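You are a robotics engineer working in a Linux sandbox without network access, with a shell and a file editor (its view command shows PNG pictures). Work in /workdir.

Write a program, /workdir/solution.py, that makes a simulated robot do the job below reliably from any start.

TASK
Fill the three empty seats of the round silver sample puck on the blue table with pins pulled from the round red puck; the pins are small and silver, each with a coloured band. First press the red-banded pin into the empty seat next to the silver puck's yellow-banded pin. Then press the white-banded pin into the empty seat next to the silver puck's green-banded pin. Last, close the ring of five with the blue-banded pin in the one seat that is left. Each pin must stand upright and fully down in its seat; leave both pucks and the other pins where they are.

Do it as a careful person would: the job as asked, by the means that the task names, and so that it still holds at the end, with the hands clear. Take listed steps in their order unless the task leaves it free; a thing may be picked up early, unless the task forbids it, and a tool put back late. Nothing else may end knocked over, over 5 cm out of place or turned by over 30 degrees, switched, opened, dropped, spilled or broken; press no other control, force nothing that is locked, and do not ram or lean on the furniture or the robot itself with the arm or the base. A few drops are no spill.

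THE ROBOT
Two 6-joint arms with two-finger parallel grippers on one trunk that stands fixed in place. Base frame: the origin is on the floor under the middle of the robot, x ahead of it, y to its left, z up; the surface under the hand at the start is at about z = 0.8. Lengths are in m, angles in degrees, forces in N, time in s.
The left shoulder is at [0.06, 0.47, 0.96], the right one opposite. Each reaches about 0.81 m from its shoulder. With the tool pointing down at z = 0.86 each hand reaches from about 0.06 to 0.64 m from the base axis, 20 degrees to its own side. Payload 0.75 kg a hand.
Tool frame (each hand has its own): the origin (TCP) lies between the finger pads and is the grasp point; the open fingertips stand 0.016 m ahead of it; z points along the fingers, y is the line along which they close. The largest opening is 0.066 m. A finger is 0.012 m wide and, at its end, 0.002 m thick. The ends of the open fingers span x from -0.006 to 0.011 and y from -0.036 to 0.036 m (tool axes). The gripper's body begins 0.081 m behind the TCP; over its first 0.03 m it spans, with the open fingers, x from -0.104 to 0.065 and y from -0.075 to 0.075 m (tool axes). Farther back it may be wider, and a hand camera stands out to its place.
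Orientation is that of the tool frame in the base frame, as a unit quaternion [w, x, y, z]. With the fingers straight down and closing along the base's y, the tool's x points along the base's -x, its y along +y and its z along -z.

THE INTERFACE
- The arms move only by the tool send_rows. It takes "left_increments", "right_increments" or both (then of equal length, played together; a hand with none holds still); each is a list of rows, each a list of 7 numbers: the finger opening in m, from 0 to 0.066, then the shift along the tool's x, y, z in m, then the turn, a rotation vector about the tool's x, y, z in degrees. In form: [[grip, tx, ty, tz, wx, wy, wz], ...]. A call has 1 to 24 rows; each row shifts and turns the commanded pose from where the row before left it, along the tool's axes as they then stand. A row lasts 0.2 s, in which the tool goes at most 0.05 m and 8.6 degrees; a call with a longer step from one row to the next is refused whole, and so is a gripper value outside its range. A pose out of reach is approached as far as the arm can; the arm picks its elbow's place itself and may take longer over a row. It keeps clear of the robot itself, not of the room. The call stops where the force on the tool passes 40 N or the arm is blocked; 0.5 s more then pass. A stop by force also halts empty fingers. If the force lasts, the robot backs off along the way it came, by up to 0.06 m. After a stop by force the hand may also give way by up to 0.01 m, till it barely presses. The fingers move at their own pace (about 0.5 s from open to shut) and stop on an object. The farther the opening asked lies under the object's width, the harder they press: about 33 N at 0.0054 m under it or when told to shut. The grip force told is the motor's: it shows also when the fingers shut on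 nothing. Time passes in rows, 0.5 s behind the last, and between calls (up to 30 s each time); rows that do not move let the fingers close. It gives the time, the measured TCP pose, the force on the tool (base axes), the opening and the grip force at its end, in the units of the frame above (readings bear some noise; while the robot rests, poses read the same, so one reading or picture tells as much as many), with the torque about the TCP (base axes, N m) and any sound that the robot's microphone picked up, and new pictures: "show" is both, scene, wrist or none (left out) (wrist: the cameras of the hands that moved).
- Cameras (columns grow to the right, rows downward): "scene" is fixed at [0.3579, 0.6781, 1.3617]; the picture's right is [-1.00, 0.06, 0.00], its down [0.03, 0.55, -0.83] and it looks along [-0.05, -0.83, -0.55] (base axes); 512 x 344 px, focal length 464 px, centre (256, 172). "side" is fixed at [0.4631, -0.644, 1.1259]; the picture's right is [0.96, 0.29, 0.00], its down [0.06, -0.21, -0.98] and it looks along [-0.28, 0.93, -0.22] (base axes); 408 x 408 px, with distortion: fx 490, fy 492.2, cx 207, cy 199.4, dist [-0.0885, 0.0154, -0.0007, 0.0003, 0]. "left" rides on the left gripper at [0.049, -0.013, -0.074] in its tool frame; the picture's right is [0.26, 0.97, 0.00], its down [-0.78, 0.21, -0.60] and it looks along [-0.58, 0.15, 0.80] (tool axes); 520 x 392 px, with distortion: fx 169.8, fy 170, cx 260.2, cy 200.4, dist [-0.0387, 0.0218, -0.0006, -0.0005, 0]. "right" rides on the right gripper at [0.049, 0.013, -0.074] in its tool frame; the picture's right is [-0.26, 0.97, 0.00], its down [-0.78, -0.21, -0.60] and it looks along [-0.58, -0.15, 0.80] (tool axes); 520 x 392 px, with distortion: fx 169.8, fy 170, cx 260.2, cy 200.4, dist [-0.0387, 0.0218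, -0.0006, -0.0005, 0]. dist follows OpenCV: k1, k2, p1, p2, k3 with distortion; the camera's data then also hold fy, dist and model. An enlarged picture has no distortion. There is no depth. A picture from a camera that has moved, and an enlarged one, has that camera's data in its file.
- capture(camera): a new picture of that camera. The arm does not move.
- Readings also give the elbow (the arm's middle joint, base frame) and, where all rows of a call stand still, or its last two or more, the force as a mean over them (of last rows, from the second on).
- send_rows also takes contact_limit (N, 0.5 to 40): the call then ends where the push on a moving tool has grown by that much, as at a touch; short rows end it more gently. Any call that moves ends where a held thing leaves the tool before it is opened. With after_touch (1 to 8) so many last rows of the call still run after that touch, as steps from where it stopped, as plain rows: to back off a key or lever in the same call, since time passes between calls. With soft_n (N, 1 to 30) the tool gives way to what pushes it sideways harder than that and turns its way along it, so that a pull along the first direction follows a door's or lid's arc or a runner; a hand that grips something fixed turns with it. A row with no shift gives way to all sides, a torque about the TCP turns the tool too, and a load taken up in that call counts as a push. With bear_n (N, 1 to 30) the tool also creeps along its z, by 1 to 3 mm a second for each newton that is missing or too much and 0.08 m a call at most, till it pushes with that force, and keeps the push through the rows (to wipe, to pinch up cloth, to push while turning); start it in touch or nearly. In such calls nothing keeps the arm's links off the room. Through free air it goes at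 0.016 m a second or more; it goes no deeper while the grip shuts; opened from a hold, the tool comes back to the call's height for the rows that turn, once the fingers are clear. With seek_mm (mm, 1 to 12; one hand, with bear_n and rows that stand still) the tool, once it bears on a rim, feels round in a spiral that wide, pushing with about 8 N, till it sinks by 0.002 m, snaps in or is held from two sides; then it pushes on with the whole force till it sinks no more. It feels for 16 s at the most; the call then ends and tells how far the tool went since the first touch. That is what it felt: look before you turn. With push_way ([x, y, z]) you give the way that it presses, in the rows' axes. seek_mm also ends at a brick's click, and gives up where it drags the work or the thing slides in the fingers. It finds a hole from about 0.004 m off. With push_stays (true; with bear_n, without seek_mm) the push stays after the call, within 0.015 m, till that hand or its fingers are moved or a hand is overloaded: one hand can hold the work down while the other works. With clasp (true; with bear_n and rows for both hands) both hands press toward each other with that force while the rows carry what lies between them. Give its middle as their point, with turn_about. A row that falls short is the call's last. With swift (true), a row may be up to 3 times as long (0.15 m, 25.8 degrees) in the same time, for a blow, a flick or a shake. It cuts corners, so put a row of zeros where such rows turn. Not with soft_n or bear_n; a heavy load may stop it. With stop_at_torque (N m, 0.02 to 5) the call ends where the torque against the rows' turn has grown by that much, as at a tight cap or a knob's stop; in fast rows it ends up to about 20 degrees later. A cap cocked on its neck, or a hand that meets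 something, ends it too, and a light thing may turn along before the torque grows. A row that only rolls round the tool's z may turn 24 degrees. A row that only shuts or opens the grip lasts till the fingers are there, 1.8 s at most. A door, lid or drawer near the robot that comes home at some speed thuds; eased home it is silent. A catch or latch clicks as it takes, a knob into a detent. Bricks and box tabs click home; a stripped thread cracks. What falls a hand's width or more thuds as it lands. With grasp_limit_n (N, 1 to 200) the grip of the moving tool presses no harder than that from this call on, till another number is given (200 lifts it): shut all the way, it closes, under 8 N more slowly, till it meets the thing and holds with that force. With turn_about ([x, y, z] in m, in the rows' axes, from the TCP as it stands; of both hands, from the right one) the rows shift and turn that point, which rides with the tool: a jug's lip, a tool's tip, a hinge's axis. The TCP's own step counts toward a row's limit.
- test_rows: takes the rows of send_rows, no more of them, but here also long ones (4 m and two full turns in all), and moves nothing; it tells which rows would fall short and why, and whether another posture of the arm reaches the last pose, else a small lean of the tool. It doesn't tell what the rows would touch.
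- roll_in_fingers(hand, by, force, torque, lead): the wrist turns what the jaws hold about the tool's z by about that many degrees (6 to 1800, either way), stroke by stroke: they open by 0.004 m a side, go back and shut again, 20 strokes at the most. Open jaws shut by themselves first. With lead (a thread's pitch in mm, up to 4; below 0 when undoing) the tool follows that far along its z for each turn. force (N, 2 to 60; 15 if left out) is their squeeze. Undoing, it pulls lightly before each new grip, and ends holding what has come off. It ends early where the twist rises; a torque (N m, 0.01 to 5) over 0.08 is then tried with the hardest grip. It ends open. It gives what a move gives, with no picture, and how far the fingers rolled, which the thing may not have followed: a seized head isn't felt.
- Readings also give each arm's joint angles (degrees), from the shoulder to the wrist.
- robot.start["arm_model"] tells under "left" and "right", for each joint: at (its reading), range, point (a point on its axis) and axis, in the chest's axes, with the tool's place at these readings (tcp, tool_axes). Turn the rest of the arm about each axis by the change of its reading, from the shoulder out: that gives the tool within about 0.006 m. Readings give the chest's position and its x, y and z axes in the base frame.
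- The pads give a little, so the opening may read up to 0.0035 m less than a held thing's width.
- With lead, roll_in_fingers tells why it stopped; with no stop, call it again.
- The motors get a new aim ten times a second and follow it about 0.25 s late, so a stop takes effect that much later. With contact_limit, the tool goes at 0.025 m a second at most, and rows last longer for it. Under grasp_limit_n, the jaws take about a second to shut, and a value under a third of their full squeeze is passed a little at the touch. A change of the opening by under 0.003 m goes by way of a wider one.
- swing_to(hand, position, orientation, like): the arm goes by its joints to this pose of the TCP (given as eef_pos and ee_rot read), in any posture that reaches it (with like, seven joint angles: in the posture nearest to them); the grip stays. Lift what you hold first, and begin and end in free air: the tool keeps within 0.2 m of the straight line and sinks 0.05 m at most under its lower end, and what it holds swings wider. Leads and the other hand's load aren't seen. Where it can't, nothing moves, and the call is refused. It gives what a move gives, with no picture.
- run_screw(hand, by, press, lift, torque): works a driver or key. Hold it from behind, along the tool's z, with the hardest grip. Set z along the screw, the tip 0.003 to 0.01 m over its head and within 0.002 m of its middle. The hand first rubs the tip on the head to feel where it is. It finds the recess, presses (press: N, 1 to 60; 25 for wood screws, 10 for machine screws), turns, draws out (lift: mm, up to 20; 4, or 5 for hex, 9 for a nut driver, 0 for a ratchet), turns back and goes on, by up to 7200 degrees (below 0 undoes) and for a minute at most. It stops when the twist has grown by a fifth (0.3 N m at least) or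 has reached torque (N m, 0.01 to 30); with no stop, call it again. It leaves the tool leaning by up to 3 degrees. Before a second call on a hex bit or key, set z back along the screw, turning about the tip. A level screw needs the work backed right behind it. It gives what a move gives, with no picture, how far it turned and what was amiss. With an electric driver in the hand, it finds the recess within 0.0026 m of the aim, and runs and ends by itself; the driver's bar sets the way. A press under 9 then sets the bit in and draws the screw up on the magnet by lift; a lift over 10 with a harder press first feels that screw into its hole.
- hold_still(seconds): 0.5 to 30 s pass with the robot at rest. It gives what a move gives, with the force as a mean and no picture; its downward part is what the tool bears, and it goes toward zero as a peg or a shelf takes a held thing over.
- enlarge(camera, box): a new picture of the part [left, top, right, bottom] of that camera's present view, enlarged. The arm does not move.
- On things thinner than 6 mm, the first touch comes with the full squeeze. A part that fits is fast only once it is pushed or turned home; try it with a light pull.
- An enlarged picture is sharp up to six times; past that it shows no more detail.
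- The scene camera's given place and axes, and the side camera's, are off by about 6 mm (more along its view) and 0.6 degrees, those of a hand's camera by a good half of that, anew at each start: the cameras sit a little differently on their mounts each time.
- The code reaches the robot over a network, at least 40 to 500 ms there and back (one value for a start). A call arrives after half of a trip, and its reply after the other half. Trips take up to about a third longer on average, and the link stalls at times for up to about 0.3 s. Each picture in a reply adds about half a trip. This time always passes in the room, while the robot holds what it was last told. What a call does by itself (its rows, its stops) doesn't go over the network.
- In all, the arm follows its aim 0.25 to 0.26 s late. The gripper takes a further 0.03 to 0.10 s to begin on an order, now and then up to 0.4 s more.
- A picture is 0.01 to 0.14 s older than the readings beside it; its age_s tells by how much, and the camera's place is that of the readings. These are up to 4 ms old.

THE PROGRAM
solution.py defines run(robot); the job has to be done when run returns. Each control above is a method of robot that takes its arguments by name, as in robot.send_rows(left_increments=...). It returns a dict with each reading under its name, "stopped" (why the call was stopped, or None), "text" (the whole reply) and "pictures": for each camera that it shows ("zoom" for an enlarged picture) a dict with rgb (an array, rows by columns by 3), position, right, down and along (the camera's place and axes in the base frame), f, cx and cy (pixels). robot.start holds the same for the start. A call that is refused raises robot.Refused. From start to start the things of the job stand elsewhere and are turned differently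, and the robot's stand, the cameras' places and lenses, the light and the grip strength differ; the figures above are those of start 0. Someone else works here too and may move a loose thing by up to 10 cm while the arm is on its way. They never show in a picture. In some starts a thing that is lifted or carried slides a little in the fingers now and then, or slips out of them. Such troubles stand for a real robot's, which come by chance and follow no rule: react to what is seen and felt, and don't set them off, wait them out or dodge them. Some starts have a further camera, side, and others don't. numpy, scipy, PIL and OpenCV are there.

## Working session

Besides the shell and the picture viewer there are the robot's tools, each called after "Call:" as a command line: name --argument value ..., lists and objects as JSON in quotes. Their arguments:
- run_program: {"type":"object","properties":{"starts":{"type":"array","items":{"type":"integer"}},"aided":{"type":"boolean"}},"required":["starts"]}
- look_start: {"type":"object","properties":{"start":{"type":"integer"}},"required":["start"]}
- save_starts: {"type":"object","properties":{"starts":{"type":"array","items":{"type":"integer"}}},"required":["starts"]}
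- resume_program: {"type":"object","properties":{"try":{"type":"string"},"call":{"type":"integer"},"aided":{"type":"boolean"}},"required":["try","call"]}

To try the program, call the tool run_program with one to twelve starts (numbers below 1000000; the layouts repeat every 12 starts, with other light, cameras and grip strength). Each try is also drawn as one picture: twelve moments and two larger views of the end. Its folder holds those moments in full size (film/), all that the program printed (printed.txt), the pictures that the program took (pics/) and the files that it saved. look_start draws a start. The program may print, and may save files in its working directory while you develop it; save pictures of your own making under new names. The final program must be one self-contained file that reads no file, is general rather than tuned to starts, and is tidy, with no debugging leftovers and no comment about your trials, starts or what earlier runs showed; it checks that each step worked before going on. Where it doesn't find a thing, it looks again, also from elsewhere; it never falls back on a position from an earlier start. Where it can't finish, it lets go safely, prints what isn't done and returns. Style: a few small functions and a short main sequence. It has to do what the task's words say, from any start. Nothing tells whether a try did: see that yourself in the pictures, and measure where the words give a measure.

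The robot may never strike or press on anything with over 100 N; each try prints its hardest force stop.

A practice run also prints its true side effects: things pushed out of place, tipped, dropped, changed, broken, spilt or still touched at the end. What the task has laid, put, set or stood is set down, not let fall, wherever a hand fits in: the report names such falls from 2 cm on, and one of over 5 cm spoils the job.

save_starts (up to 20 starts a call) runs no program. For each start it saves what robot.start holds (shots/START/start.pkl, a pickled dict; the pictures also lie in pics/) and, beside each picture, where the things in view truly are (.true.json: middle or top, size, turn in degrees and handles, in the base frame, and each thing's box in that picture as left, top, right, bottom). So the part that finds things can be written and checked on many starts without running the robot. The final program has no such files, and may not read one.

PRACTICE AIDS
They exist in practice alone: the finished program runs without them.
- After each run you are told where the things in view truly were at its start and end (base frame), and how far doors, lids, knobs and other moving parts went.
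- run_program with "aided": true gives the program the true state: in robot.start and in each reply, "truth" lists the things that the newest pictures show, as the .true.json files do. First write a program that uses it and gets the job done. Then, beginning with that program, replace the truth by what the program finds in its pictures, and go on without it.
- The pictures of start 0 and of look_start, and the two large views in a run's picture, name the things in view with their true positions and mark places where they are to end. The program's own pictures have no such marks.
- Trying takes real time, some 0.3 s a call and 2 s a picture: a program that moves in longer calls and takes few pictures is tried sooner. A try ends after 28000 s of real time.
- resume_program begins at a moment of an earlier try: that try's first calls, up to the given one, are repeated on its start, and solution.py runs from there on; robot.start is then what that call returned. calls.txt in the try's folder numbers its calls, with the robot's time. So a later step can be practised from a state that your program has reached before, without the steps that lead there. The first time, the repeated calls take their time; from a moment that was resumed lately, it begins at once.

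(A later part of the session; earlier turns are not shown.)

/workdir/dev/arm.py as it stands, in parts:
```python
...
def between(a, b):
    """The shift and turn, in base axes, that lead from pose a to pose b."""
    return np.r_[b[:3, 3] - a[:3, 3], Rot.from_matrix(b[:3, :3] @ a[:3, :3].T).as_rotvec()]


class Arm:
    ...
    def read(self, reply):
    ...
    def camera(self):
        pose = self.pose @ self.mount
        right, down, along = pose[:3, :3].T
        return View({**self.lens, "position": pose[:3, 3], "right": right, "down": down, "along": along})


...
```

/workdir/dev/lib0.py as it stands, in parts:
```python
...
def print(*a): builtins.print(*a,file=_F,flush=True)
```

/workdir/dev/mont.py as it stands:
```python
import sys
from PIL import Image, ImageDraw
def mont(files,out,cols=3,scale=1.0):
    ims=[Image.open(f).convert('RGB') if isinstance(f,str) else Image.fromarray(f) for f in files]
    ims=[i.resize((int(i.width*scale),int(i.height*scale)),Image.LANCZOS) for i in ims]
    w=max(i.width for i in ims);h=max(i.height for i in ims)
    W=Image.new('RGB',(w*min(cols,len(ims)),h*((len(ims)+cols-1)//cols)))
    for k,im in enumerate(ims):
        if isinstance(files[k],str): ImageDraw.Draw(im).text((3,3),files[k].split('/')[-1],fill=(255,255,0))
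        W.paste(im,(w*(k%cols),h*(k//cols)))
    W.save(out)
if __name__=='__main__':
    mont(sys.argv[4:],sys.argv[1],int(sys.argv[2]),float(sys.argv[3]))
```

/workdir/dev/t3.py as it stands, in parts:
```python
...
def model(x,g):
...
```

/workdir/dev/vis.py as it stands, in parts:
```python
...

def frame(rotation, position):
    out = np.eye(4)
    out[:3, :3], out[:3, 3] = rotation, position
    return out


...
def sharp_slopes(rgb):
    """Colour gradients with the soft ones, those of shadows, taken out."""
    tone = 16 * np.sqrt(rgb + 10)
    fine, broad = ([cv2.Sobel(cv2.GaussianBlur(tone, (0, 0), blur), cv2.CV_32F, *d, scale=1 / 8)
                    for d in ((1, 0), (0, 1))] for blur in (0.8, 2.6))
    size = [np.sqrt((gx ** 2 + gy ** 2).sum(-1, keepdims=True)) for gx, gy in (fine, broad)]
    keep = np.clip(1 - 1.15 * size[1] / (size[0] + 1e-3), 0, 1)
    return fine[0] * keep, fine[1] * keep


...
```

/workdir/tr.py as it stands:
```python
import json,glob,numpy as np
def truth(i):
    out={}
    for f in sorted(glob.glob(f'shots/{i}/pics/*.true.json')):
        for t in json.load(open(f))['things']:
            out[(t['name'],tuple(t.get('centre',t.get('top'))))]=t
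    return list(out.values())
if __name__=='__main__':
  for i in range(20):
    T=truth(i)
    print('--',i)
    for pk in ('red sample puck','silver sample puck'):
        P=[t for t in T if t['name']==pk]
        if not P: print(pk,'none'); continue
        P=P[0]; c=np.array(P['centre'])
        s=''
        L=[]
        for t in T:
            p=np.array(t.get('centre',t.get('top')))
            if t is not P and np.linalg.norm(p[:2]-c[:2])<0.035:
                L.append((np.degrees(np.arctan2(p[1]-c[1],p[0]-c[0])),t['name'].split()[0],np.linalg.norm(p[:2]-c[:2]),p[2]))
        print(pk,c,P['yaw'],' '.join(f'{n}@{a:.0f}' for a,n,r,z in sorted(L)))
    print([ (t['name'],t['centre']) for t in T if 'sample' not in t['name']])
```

```bash
cd /workdir; python3 - <<'E'
import pickle,numpy as np,sys
from tr import truth
for s in range(20):
    T=truth(s); print(s,[(t['name'].split()[0],t.get('centre',t.get('top'))[:2],t.get('yaw')) for t in T if t['name'].endswith('sample puck')], list(pickle.load(open(f'shots/{s}/start.pkl','rb'))['pictures'])[3:])
import scipy,cv2; print(scipy.__version__,cv2.__version__,np.__version__)
print(set(t['name'] for s in range(20) for t in truth(s)))
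E
python3 dev/mont.py /tmp/m.png 4 0.9 $(for i in 0 1 2 3 4 5 6 7 8 9 10 11 12 13 14 15 16 17 18 19; do ls shots/$i/pics/*scene.png; done)
```

```text
0 [('seat', [0.456, 0.213], -90.0), ('seat', [0.424, 0.19], -90.0), ('seat', [0.432, 0.213], -90.0), ('red', [0.37, -0.05], -90.0), ('silver', [0.444, 0.196], -90.0)] ['side']
1 [('seat', [0.559, 0.055], -23.0), ('seat', [0.568, 0.016], -23.0), ('seat', [0.55, 0.032], -23.0), ('red', [0.485, -0.061], -90.0), ('silver', [0.57, 0.037], -23.0)] ['side']
2 [('seat', [0.401, 0.146], -127.0), ('seat', [0.361, 0.147], -127.0), ('seat', [0.381, 0.161], -127.0), ('red', [0.385, -0.142], -90.0), ('silver', [0.381, 0.14], -127.0)] ['side']
3 [('seat', [0.532, -0.059], -94.0), ('seat', [0.498, -0.08], -94.0), ('seat', [0.507, -0.057], -94.0), ('red', [0.385, -0.299], -90.0), ('silver', [0.518, -0.075], -94.0)] ['side']
4 [('seat', [0.4, 0.173], 26.0), ('seat', [0.435, 0.154], 26.0), ('seat', [0.411, 0.151], 26.0), ('silver', [0.421, 0.169], 26.0), ('red', [0.435, 0.067], -90.0)] ['side']
5 [('seat', [0.483, 0.245], 100.0), ('seat', [0.511, 0.274], 100.0), ('seat', [0.507, 0.249], 100.0), ('silver', [0.492, 0.264], 100.0)] ['side']
6 [('seat', [0.415, -0.028], 81.0), ('seat', [0.451, -0.01], 81.0), ('seat', [0.44, -0.032], 81.0), ('silver', [0.43, -0.013], 81.0), ('red', [0.385, -0.186], -90.0)] ['side']
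7 [('seat', [0.52, 0.098], -10.0), ('seat', [0.537, 0.062], -10.0), ('seat', [0.515, 0.074], -10.0), ('silver', [0.534, 0.083], -10.0), ('red', [0.613, -0.15], -90.0)] ['side']
8 [('seat', [0.5, 0.045], 66.0), ('seat', [0.539, 0.054], 66.0), ('seat', [0.523, 0.035], 66.0), ('silver', [0.518, 0.056], 66.0), ('red', [0.485, -0.144], -90.0)] ['side']
9 [('seat', [0.451, -0.194], -174.0), ('seat', [0.424, -0.164], -174.0), ('seat', [0.449, -0.169], -174.0), ('silver', [0.433, -0.183], -174.0), ('red', [0.385, -0.28], -90.0)] ['side']
10 [('seat', [0.397, 0.057], 126.0), ('seat', [0.409, 0.095], 126.0), ('seat', [0.417, 0.071], 126.0), ('silver', [0.397, 0.078], 126.0), ('red', [0.457, -0.1], -90.0)] ['side']
11 [('seat', [0.443, 0.224], 22.0), ('seat', [0.477, 0.203], 22.0), ('seat', [0.452, 0.201], 22.0), ('red', [0.435, 0.02], -90.0), ('silver', [0.463, 0.219], 22.0)] ['side']
12 [('seat', [0.456, 0.213], -90.0), ('seat', [0.424, 0.19], -90.0), ('seat', [0.432, 0.213], -90.0), ('red', [0.37, -0.05], -90.0), ('silver', [0.444, 0.196], -90.0)] ['side']
13 [('seat', [0.559, 0.055], -23.0), ('seat', [0.568, 0.016], -23.0), ('seat', [0.55, 0.032], -23.0), ('red', [0.485, -0.061], -90.0), ('silver', [0.57, 0.037], -23.0)] ['side']
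14 [('seat', [0.401, 0.146], -127.0), ('seat', [0.361, 0.147], -127.0), ('seat', [0.381, 0.161], -127.0), ('red', [0.385, -0.142], -90.0), ('silver', [0.381, 0.14], -127.0)] ['side']
15 [('seat', [0.532, -0.059], -94.0), ('seat', [0.498, -0.08], -94.0), ('seat', [0.507, -0.057], -94.0), ('red', [0.385, -0.299], -90.0), ('silver', [0.518, -0.075], -94.0)] ['side']
16 [('seat', [0.4, 0.173], 26.0), ('seat', [0.436, 0.154], 26.0), ('seat', [0.411, 0.15], 26.0), ('red', [0.435, 0.067], -90.0), ('silver', [0.421, 0.169], 26.0)] ['side']
17 [('seat', [0.483, 0.245], 100.0), ('seat', [0.511, 0.274], 100.0), ('seat', [0.507, 0.249], 100.0), ('silver', [0.492, 0.264], 100.0), ('red', [0.485, 0.054], -90.0)] ['side']
18 [('seat', [0.415, -0.028], 81.0), ('seat', [0.451, -0.01], 81.0), ('seat', [0.44, -0.032], 81.0), ('silver', [0.43, -0.013], 81.0), ('red', [0.385, -0.186], -90.0)] ['side']
19 [('seat', [0.52, 0.098], -10.0), ('seat', [0.537, 0.062], -10.0), ('seat', [0.515, 0.074], -10.0), ('red', [0.613, -0.15], -90.0), ('silver', [0.534, 0.083], -10.0)] ['side']
1.16.1 4.12.0 2.3.5
{'white sample pin', 'x-ray lamp', 'round disc', 'left shutter lamp', 'tool head', 'red sample pin', 'small spot lamp', 'right shutter button', 'scan button', 'silver sample puck', 'right shutter lamp', 'left mirror knob', 'x-ray off button', 'ring lid', 'green sample pin', 'spray bottle trigger', 'spot lamp lead', 'seat of the silver sample puck', 'x-ray start button', 'red sample puck', 'table top drawer', 'left shutter button', 'yellow sample pin', 'blue sample pin', 'cream cable tag', 'yellow cable tag'}
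```

View /tmp/m.png

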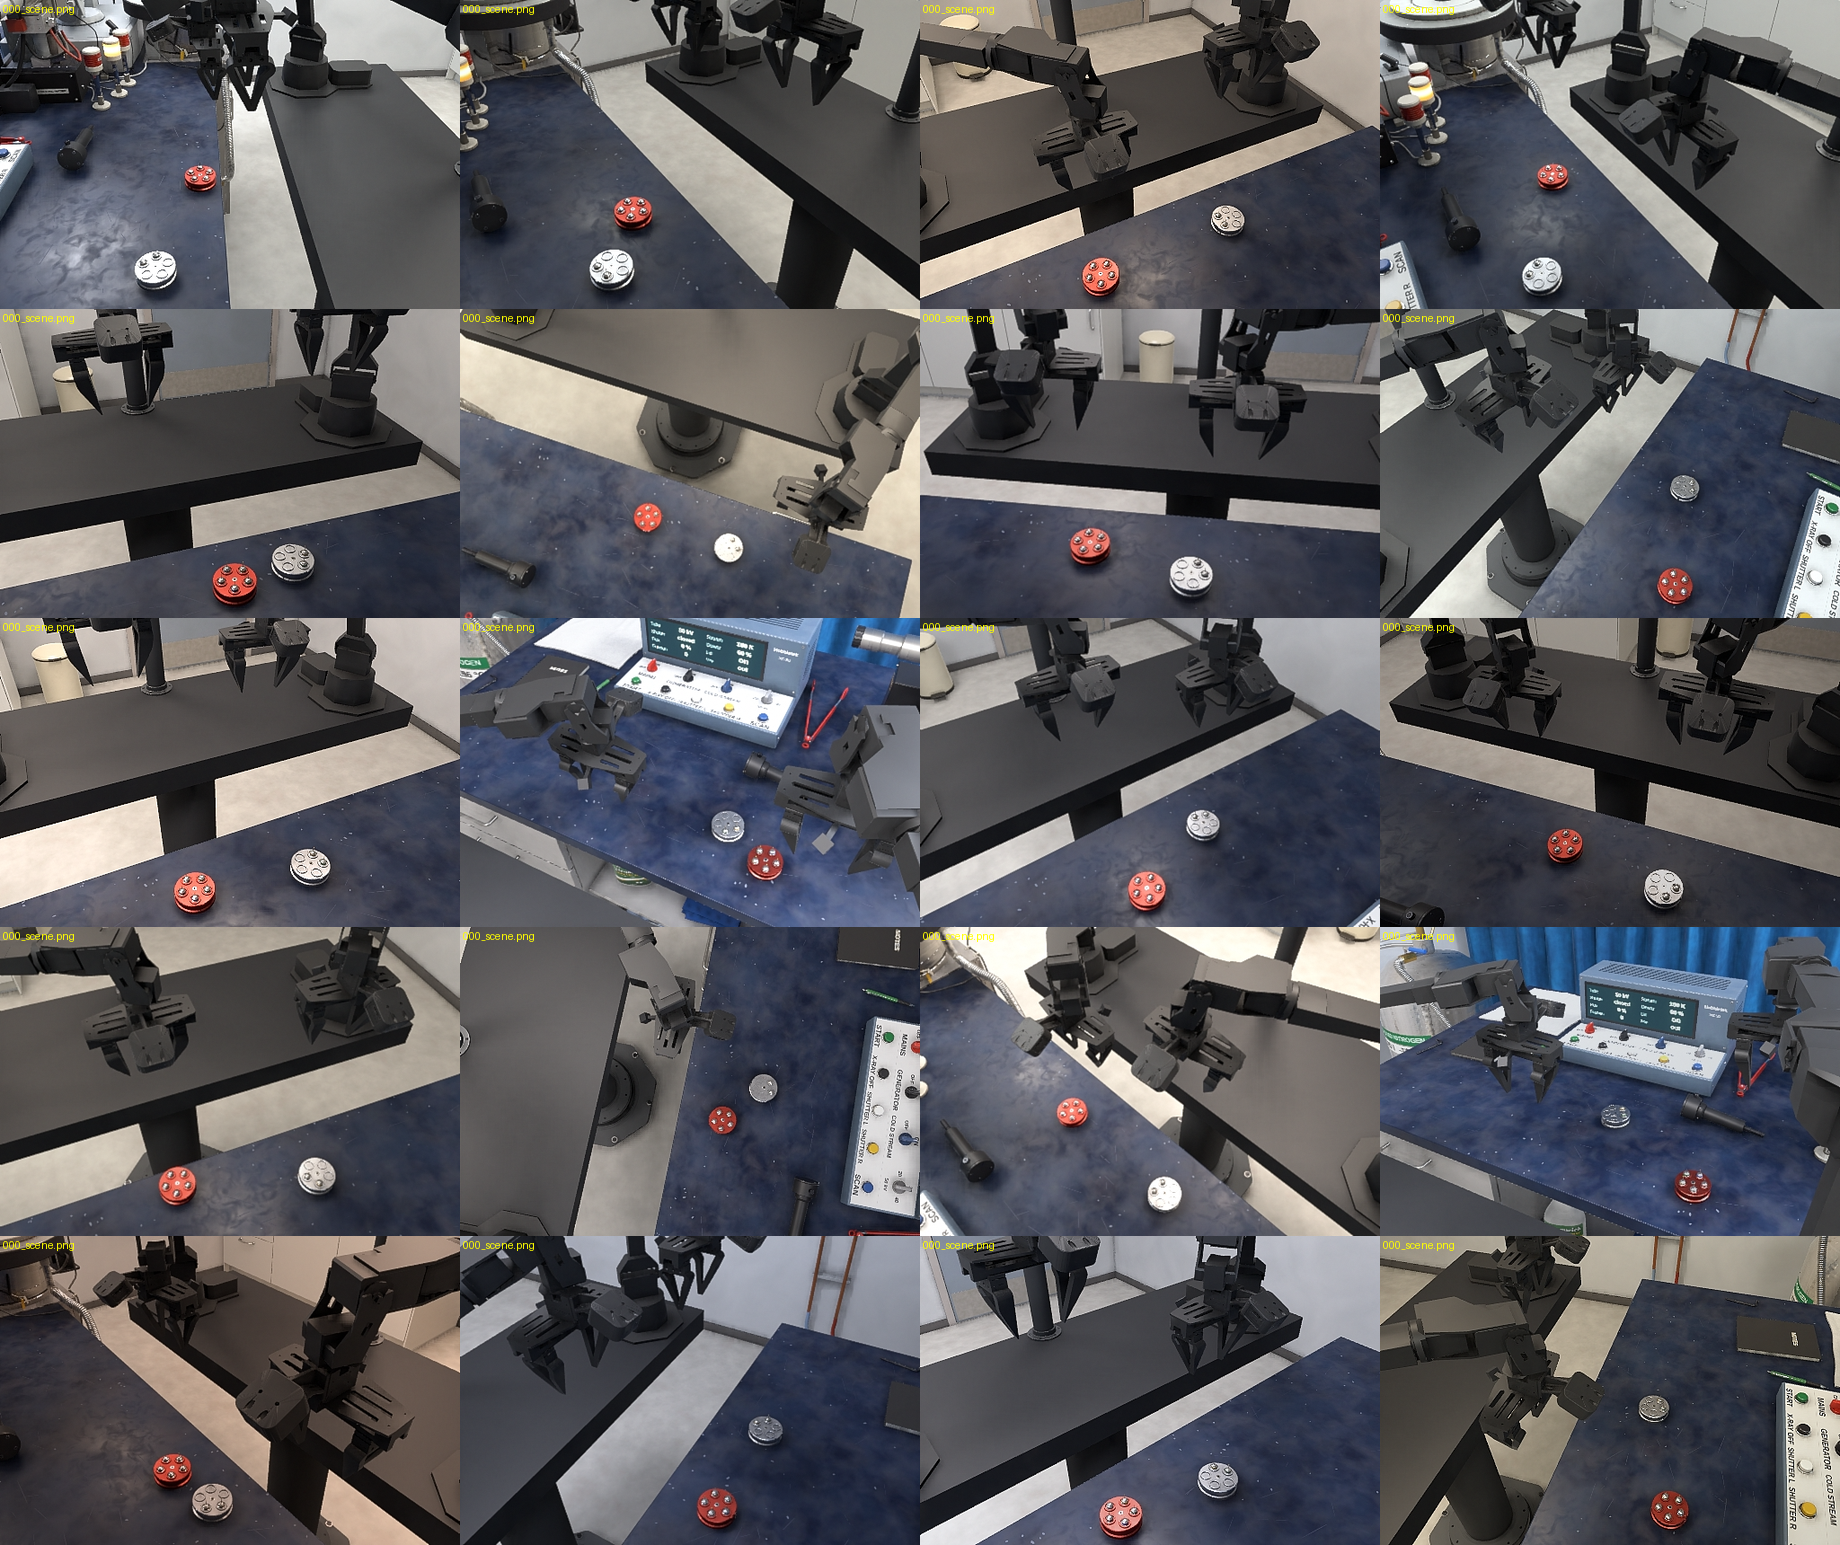

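```bash
cd /workdir; mkdir -p src; cat > src/a_head.py <<'E'
"""Move three sample pins from the red puck into the empty seats of the silver puck.

The hand's camera sees the fingertips, the held pin and the puck in one picture. Edge models of
all three are fitted to it, and the hand is steered by where they lie relative to each other.
"""
import cv2
import numpy as np
from scipy.optimize import linear_sum_assignment
from scipy.spatial.transform import Rotation as Rot

MM = 1e-3
UP = np.array([0.0, 0.0, 1.0])
TABLE = 0.8
PUCK_TOP = TABLE + 22 * MM
SEATS = np.array([[21 * np.cos(a), 21 * np.sin(a), 0] for a in np.radians(72 * np.arange(5))]) * MM

# Circular edges as (radius, height) in mm, over the puck's top face or the pin's foot.
PUCK_EDGES = [(32.6, 0.0), (33.5, -0.88), (33.5, -6.6), (33.5, -15.4), (3.6, 0.15)]
RING_EDGES = [(9.27, 2.75), (7.28, 2.88), (9.35, 0.0), (7.25, 0.0)]
PIN_EDGES = [(5.9, 0.35), (5.1, 1.85), (5.3, 3.2), (5.3, 5.2), (5.1, 6.15), (2.2, 8.0)]


class Trouble(Exception):
    """The job cannot go on."""


# ---------------------------------------------------------------- poses

def unit(v):
    return v / np.linalg.norm(v, axis=-1, keepdims=True)


def frame(rotation=np.eye(3), position=(0, 0, 0)):
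    out = np.zeros(np.broadcast_shapes(np.shape(rotation)[:-2], np.shape(position)[:-1]) + (4, 4))
    out[..., :3, :3], out[..., :3, 3], out[..., 3, 3] = rotation, position, 1
    return out


def shifted(x=0.0, y=0.0, z=0.0):
    return frame(position=np.array([x, y, z]) * MM)


def carry(pose, points):
    return points @ pose[:3, :3].T + pose[:3, 3]


def stepped(pose, step):
    return frame(Rot.from_rotvec(step[3:]).as_matrix() @ pose[:3, :3], pose[:3, 3] + step[:3])


def between(a, b):
    """The shift and turn, in base axes, that lead from pose a to pose b."""
    turn = Rot.from_matrix(b[..., :3, :3] @ a[..., :3, :3].swapaxes(-1, -2)).as_rotvec()
    return np.concatenate([b[..., :3, 3] - a[..., :3, 3], turn], -1)


def spread(shift, turn):
    """How far a pose may be off, from mm and degrees."""
    return np.diag(np.r_[np.ones(3) * shift * MM, np.ones(3) * np.radians(turn)])


def turned(heading):
    return frame(Rot.from_euler("z", heading, degrees=True).as_matrix())


def leaning(tilt):
    """Tool axes with the fingers pointing down and, by this tilt, toward +x."""
    return frame(Rot.from_euler("y", 180 - tilt, degrees=True).as_matrix())


def bearing(v):
    return np.degrees(np.arctan2(v[1], v[0]))


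def lean(pose):
    return np.degrees(np.arccos(np.clip(pose[2, 2], -1, 1)))


E
cat > src/b_fit.py <<'E'
# ---------------------------------------------------------------- fitting edge models to pictures

class View:
    """A picture with its camera."""

    def __init__(self, picture):
        self.rgb = picture["rgb"].astype(np.float32)
        axes = np.array([picture[k] for k in ("right", "down", "along")], float)
        self.pose = frame(Rot.from_matrix(axes.T).as_matrix(), picture["position"])
        self.f = np.array([picture["f"], picture.get("fy", picture["f"])])
        self.centre = np.array([picture["cx"], picture["cy"]])
        self.dist = np.array(picture.get("dist", np.zeros(5)), float)
        self.size = np.array(self.rgb.shape[1::-1])
        self.gx, self.gy = sharp_slopes(self.rgb)
        self.floor = 1.0 + 4 * np.percentile((self.gx ** 2 + self.gy ** 2).mean(-1), 60)

    @property
    def eye(self):
        return self.pose[:3, 3]

    def project(self, points):
        c = (points - self.eye) @ self.pose[:3, :3]
        xy = c[..., :2] / np.maximum(c[..., 2:], 1e-3)
        r2 = np.minimum((xy ** 2).sum(-1, keepdims=True), 4)
        return xy * (1 + self.dist[0] * r2 + self.dist[1] * r2 ** 2) * self.f + self.centre

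    def inside(self, uv, margin=2):
        return ((uv >= margin) & (uv < self.size - 1 - margin)).all(-1)

    def colour(self, points):
        return np.median(sample(self.rgb, self.project(points)), -2)

    def edge_field(self):
        """Edge strength from 0 to 1 as a vector at twice the edge's angle, so that its sign drops out."""
        g = self.gx + 1j * self.gy
        field = (g ** 2).mean(-1) / ((np.abs(g) ** 2).mean(-1) + self.floor)
        return np.dstack([field.real, field.imag]).astype(np.float32)


def sharp_slopes(rgb):
    """Colour gradients with the soft ones, those of shadows, taken out."""
    tone = 16 * np.sqrt(rgb + 10)
    fine, broad = ([cv2.Sobel(cv2.GaussianBlur(tone, (0, 0), blur), cv2.CV_32F, *d, scale=1 / 8)
                    for d in ((1, 0), (0, 1))] for blur in (0.8, 2.6))
    size = [np.sqrt((gx ** 2 + gy ** 2).sum(-1, keepdims=True)) for gx, gy in (fine, broad)]
    keep = np.clip(1 - 1.15 * size[1] / (size[0] + 1e-3), 0, 1)
    return fine[0] * keep, fine[1] * keep


def sample(image, uv):
    grid = np.clip(uv, -9, 9999).astype(np.float32).reshape(-1, uv.shape[-2], 2)
    parts = [cv2.remap(image, grid[k:k + 30000], None, cv2.INTER_LINEAR) for k in range(0, len(grid), 30000)]
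    return np.concatenate(parts).reshape(uv.shape[:-1] + image.shape[2:])


def outline(view, points, tangents):
    """Where these edge points show, and the edges' normals in the picture."""
    uv = view.project(points)
    return uv, unit(view.project(points + 1e-4 * tangents) - uv + 1e-12) @ [[0, 1], [-1, 0]]


def agreement(field, uv, normal):
    x, y = normal[..., 0], normal[..., 1]
    seen = sample(field, uv)
    return (seen[..., 0] * (x * x - y * y) + seen[..., 1] * 2 * x * y).mean(-1)


def jacobian(view, pose, points):
    uv, arm = view.project(points), points - pose[:3, 3]
    return np.stack([view.project(points + s[:3] + np.cross(s[3:], arm)) - uv for s in np.eye(6) * 1e-5], -1) / 1e-5


def search(view, pose, edges, doubt, count, blurs):
    """Annealed random search for the pose at which the edges lie best on the picture's."""
    rng = np.random.default_rng(0)
    edges = edges[rng.permutation(len(edges))[:350]]
    points = carry(pose, edges[:, :3])
    normal = outline(view, points, edges[:, 3:] @ pose[:3, :3].T)[1]
    rows = jacobian(view, pose, points)
    pixel = np.linalg.norm(rows[:, :, :3], axis=2).mean() * MM
    flat = rows.reshape(-1, 6) @ doubt
    gain, axes = np.linalg.eigh(flat.T @ flat / len(points))
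    gain, axes = np.sqrt(np.maximum(gain, 1e-9)) / pixel, doubt @ axes
    field = view.edge_field()
    steps = rng.normal(size=(count, 6)) @ axes.T
    steps[0] = 0
    for blur in blurs:
        turns = Rot.from_rotvec(steps[:, 3:]).as_matrix()
        moved = (points - pose[:3, 3]) @ turns.transpose(0, 2, 1) + pose[:3, 3] + steps[:, None, :3]
        score = agreement(cv2.GaussianBlur(field, (0, 0), max(blur * pixel, 0.7)), view.project(moved), normal)
        best = steps[np.argsort(-score)[:count // 150]]
        steps = np.repeat(best, 40, 0)
        steps += (rng.normal(size=steps.shape) * np.minimum(0.5, 0.7 * blur / gain)) @ axes.T
        steps[::40] = best
    return stepped(pose, best[0])


def refine(view, pose, edges, prior, doubt):
    """Pull each edge point onto the edge beside it. Gives the pose and the share of points that found one."""
    for width in (3, 2.5, 2, 2, 1.5, 1.5, 1.5, 1.5):
        points = carry(pose, edges[:, :3])
        uv, normal = outline(view, points, edges[:, 3:] @ pose[:3, :3].T)
        offsets = np.linspace(-2.5 * width, 2.5 * width, 25)
        probe = uv[:, None] + normal[:, None] * offsets[:, None]
        slope = sample(view.gx, probe) * normal[:, :1, None] + sample(view.gy, probe) * normal[:, 1:, None]
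        power = (slope ** 2).mean(-1)
        weight = power * np.exp(-0.5 * (offsets / width) ** 2)
        shift = weight @ offsets / (weight.sum(1) + 1e-6)
        trust = weight.max(1) / (power.max(1) + view.floor) * view.inside(uv, 2 * width) / (1 + (shift / width) ** 2)
        rows = (jacobian(view, pose, points) * normal[:, :, None]).sum(1)
        stiff = np.linalg.inv(doubt @ doubt.T) * (3 * width) ** 2
        pull = 1.6 * rows.T @ (trust * shift) + stiff @ between(pose, prior)
        pose = stepped(pose, np.linalg.solve(rows.T * trust @ rows + stiff, pull))
    return pose, trust.sum() / max(view.inside(uv).sum(), 0.5 * len(uv))


def fit(view, prior, model, doubt, count=1500, blurs=(0.8, 0.6, 0.4, 0.25, 0.18)):
    """Fit a model, a function from a pose to the edges in sight, near the prior pose."""
    rough = search(view, prior, model(prior), doubt, count, blurs)
    return refine(view, rough, model(rough), prior, doubt)


E
cat > src/c_models.py <<'E'
# ---------------------------------------------------------------- the things' shapes

def circles(edges, centre=(0, 0, 0), spacing=1.0):
    """Rows of point and tangent."""
    out = []
    for radius, height in edges:
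        a = np.linspace(0, 2 * np.pi, int(2 * np.pi * radius / spacing), endpoint=False)
        cos, sin = np.cos(a), np.sin(a)
        out.append(np.c_[np.c_[radius * cos, radius * sin, 0 * a + height] * MM + centre, -sin, cos, 0 * a])
    return np.vstack(out)


def line(start, way, first, last, count):
    way = unit(np.array(way, float))
    return np.c_[(np.array(start) + np.linspace(first, last, count)[:, None] * way) * MM, np.tile(way, (count, 1))]


def puck_height(xy, filled):
    height = np.where(np.linalg.norm(xy, axis=-1) < 32.6 * MM, -0.1, -999)
    for seat, pin in zip(SEATS, filled):
        r = np.linalg.norm(xy - seat[:2], axis=-1) / MM
        height = np.where((r > 7.4) & (r < 9.1), 2.8, height)
        if pin:
            height = np.where(r < 6, np.interp(r, [2, 4.9, 5, 5.8, 6], [7.9, 6.0, 1.5, 1.5, 0]), height)
    return height * MM


def puck_edges(view, pose, filled):
    eye = carry(np.linalg.inv(pose), view.eye)
    body = circles(PUCK_EDGES, spacing=1.4)
    body = body[(body[:, 2] > -0.5 * MM) | (((eye - body[:, :3]) * body[:, :3])[:, :2].sum(1) > 0)]
    edges = np.vstack([body] + [circles(RING_EDGES, seat) for seat in SEATS])
    rays = edges[:, None, :3] + unit(eye - edges[:, None, :3]) * np.r_[0.6:12:0.6, 12:60:1.2][:, None] * MM
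    return edges[(rays[..., 2] > puck_height(rays[..., :2], filled)).all(1)]


def pin_edges(view, pose, lowest=0.0):
    toward = unit(carry(np.linalg.inv(pose), view.eye) * [1, 1, 0])
    side = np.cross(UP, toward)
    rims = circles([e for e in PIN_EDGES if e[1] >= lowest], spacing=0.4)
    rims = rims[(rims[:, :3] @ toward > 0) | (rims[:, 2] > 6 * MM)]
    needle = [line(s * 0.4 * side, UP, 9, 18, 20) for s in (1, -1)]
    ends = [line(z * UP + r * toward, side, -0.25, 0.25, 8) for r, z in ((0.4, 8), (0.55, 18.1), (-0.2, 19.6))]
    return np.vstack([rims] + needle + ends)


def finger_edges(gap):
    """In tool axes, from the middle between the fingers' ends."""
    y = gap / MM / 2 - 0.19
    return np.vstack([edge for s in (1, -1) for edge in (
        line((4.885, s * (y + 2.1), 0), (0.195, s * 0.452, -1), 1, 16, 40),
        line((4.885, s * y, 0), (-1, 0, 0), 0.7, 9.1, 30),
        line((-4.885, s * y, 0), (-0.349, s * 0.096, -1), 1, 18, 40))])


def finger_clearance(points, gap):
    """The distance in mm of points, given as the finger edges are, from the fingers closing from this gap."""
    x, y, z = np.abs(points[..., 0]) / MM, np.abs(points[..., 1]) / MM, points[..., 2] / MM
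    out = y - gap / MM / 2
    return np.max([z, 5 - y, (out - 2.1 + 0.47 * z) / 1.1, (x - 4.9 + 0.35 * z + 0.28 * np.maximum(out, 0)) / 1.1], 0)


E
cat > dev/c1.py <<'E'
import pickle,sys,time
sys.path.insert(0,'.'); from tr import truth
for f in 'a_head b_fit c_models'.split(): exec(open(f'src/{f}.py').read())
np.set_printoptions(precision=2,suppress=True,linewidth=200)
def discs(view, height=PUCK_TOP):
    xs,ys=np.arange(0.25,0.78,0.003),np.arange(-0.55,0.55,0.003)
    grid=np.stack(np.meshgrid(xs,ys,[height]),-1)[:,:,0]
    seen=view.inside(view.project(grid),5)
    rim=circles([(33.2,-0.4)],spacing=6)
    pts=grid[seen][:,None]+rim[:,:3]
    score=np.zeros(seen.shape,np.float32)
    score[seen]=agreement(cv2.GaussianBlur(view.edge_field(),(0,0),0.7),*outline(view,pts,rim[:,3:]))
    peaks=(score==cv2.dilate(score,np.ones((17,17))))&(score>0.2)
    o=np.argsort(-score[peaks]); return grid[peaks][o],score[peaks][o]
for s in range(20):
    st=pickle.load(open(f'shots/{s}/start.pkl','rb')); T=truth(s if s!=5 else 17)
    P={n:np.array([t for t in T if t['name']==n+' sample puck'][0]['centre']) for n in('red','silver')}
    for cam in('scene','side'):
        v=View(st['pictures'][cam]); t=time.time(); g,sc=discs(v); o=''
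        for p,c in list(zip(g,sc))[:4]:
            n=min(P,key=lambda n:np.linalg.norm(P[n][:2]-p[:2])); d=np.linalg.norm(P[n][:2]-p[:2])*1e3
            o+=' | %s %.2f'%(f'{n} {d:.0f}mm' if d<40 else '-',c)+(str(v.colour(p+circles([(10,0),(31,0)],spacing=4)[:,:3]).astype(int)) if cam=='scene' else '')
        print(s,cam,o)
print(time.time()-t)
E
python3 dev/c1.py
```

```text
0 scene  | silver 10mm 0.73[254 255 255] | red 17mm 0.69[227 120 110] | - 0.46[96 95 98] | - 0.41[107 105  97]
0 side  | silver 15mm 0.66 | red 10mm 0.53 | - 0.41 | - 0.38
1 scene  | silver 6mm 0.76[247 250 251] | red 8mm 0.74[216 108  95] | - 0.36[68 67 73] | - 0.33[21 21 23]
1 side  | silver 8mm 0.61 | red 6mm 0.53 | silver 30mm 0.46 | - 0.29
2 scene  | red 8mm 0.80[245 140 119] | silver 11mm 0.77[209 200 190] | - 0.24[167 153 137] | - 0.24[203 186 166]
2 side  | silver 9mm 0.83 | red 9mm 0.65 | - 0.44 | red 28mm 0.33
3 scene  | red 13mm 0.81[206 112 103] | silver 11mm 0.80[219 226 229] | - 0.31[49 52 62] | - 0.30[20 21 25]
3 side  | silver 14mm 0.63 | red 10mm 0.56 | - 0.34 | - 0.34
4 scene  | silver 3mm 0.80[190 183 179] | red 2mm 0.77[211  91  78] | - 0.22[193 183 171] | - 0.21[59 62 75]
4 side  | silver 11mm 0.70 | red 14mm 0.64 | - 0.48 | - 0.46
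5 scene  | silver 7mm 0.84[254 254 250] | red 7mm 0.82[231 104  84] | - 0.33[60 63 67] | - 0.31[42 41 39]
5 side  | silver 6mm 0.63 | red 8mm 0.58 | - 0.33 | - 0.33
6 scene  | red 10mm 0.80[223 121 112] | silver 9mm 0.79[230 226 230] | - 0.37[193 187 183] | - 0.37[178 172 168]
6 side  | silver 0mm 0.63 | red 4mm 0.58 | - 0.33 | - 0.31
7 scene  | silver 13mm 0.74[140 143 147] | red 11mm 0.71[170  70  59] | - 0.38[165 166 159] | - 0.26[36 38 39]
7 side  | silver 4mm 0.78 | red 4mm 0.75 | - 0.27 | - 0.26
8 scene  | red 2mm 0.74[249 139 123] | silver 5mm 0.73[231 221 214] | - 0.25[185 173 161] | - 0.24[182 169 157]
8 side  | silver 4mm 0.81 | red 5mm 0.70 | - 0.32 | - 0.30
9 scene  | silver 12mm 0.69[146 151 164] | red 11mm 0.66[151  66  66] | - 0.42[200 209 210] | - 0.34[229 242 237]
9 side  | silver 6mm 0.77 | red 6mm 0.64 | - 0.40 | - 0.37
10 scene  | red 0mm 0.83[251 145 133] | silver 2mm 0.79[205 203 206] | - 0.28[147 144 141] | - 0.24[181 177 174]
10 side  | silver 1mm 0.83 | red 0mm 0.75 | - 0.40 | - 0.32
11 scene  | silver 9mm 0.81[211 206 203] | red 8mm 0.78[180  78  66] | - 0.22[157 148 138] | - 0.20[171 162 151]
11 side  | red 8mm 0.69 | silver 10mm 0.69 | - 0.30 | - 0.29
12 scene  | red 2mm 0.84[232 117 101] | silver 2mm 0.78[208 199 193] | - 0.22[26 25 25] | - 0.21[173 165 152]
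12 side  | silver 12mm 0.73 | red 14mm 0.64 | - 0.35 | - 0.35
13 scene  | red 6mm 0.81[149  58  51] | silver 4mm 0.72[141 139 141] | - 0.29[46 46 46] | - 0.27[53 53 55]
13 side  | silver 8mm 0.60 | red 5mm 0.58 | - 0.38 | - 0.36
14 scene  | silver 11mm 0.80[254 254 253] | red 13mm 0.73[235 130 114] | - 0.26[130 130 129] | - 0.25[35 40 47]
14 side  | silver 13mm 0.63 | red 9mm 0.60 | - 0.35 | - 0.30
15 scene  | red 3mm 0.57[107  43  42] | silver 19mm 0.56[ 91  96 111] | - 0.41[43 44 46] | - 0.39[32 31 33]
15 side  | silver 11mm 0.79 | red 15mm 0.65 | - 0.29 | - 0.27
16 scene  | silver 6mm 0.76[176 154 143] | red 5mm 0.76[190  77  64] | - 0.21[190 162 142] | - 0.20[19 15 13]
16 side  | silver 12mm 0.71 | red 13mm 0.60 | - 0.39 | - 0.33
17 scene  | silver 8mm 0.76[113 116 128] | red 11mm 0.71[153  62  58] | - 0.28[146 146 152] | - 0.27[151 152 157]
17 side  | silver 2mm 0.78 | red 2mm 0.74 | - 0.26 | - 0.24
18 scene  | red 9mm 0.84[232 152 146] | silver 8mm 0.82[177 177 184] | - 0.35[164 162 162] | - 0.32[166 167 174]
18 side  | silver 3mm 0.81 | red 3mm 0.73 | - 0.27 | - 0.25
19 scene  | silver 4mm 0.75[130 124 117] | red 3mm 0.69[129  46  37] | - 0.28[40 39 35] | - 0.27[59 55 49]
19 side  | red 9mm 0.70 | silver 11mm 0.67 | - 0.34 | - 0.32
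0.4547119140625
```

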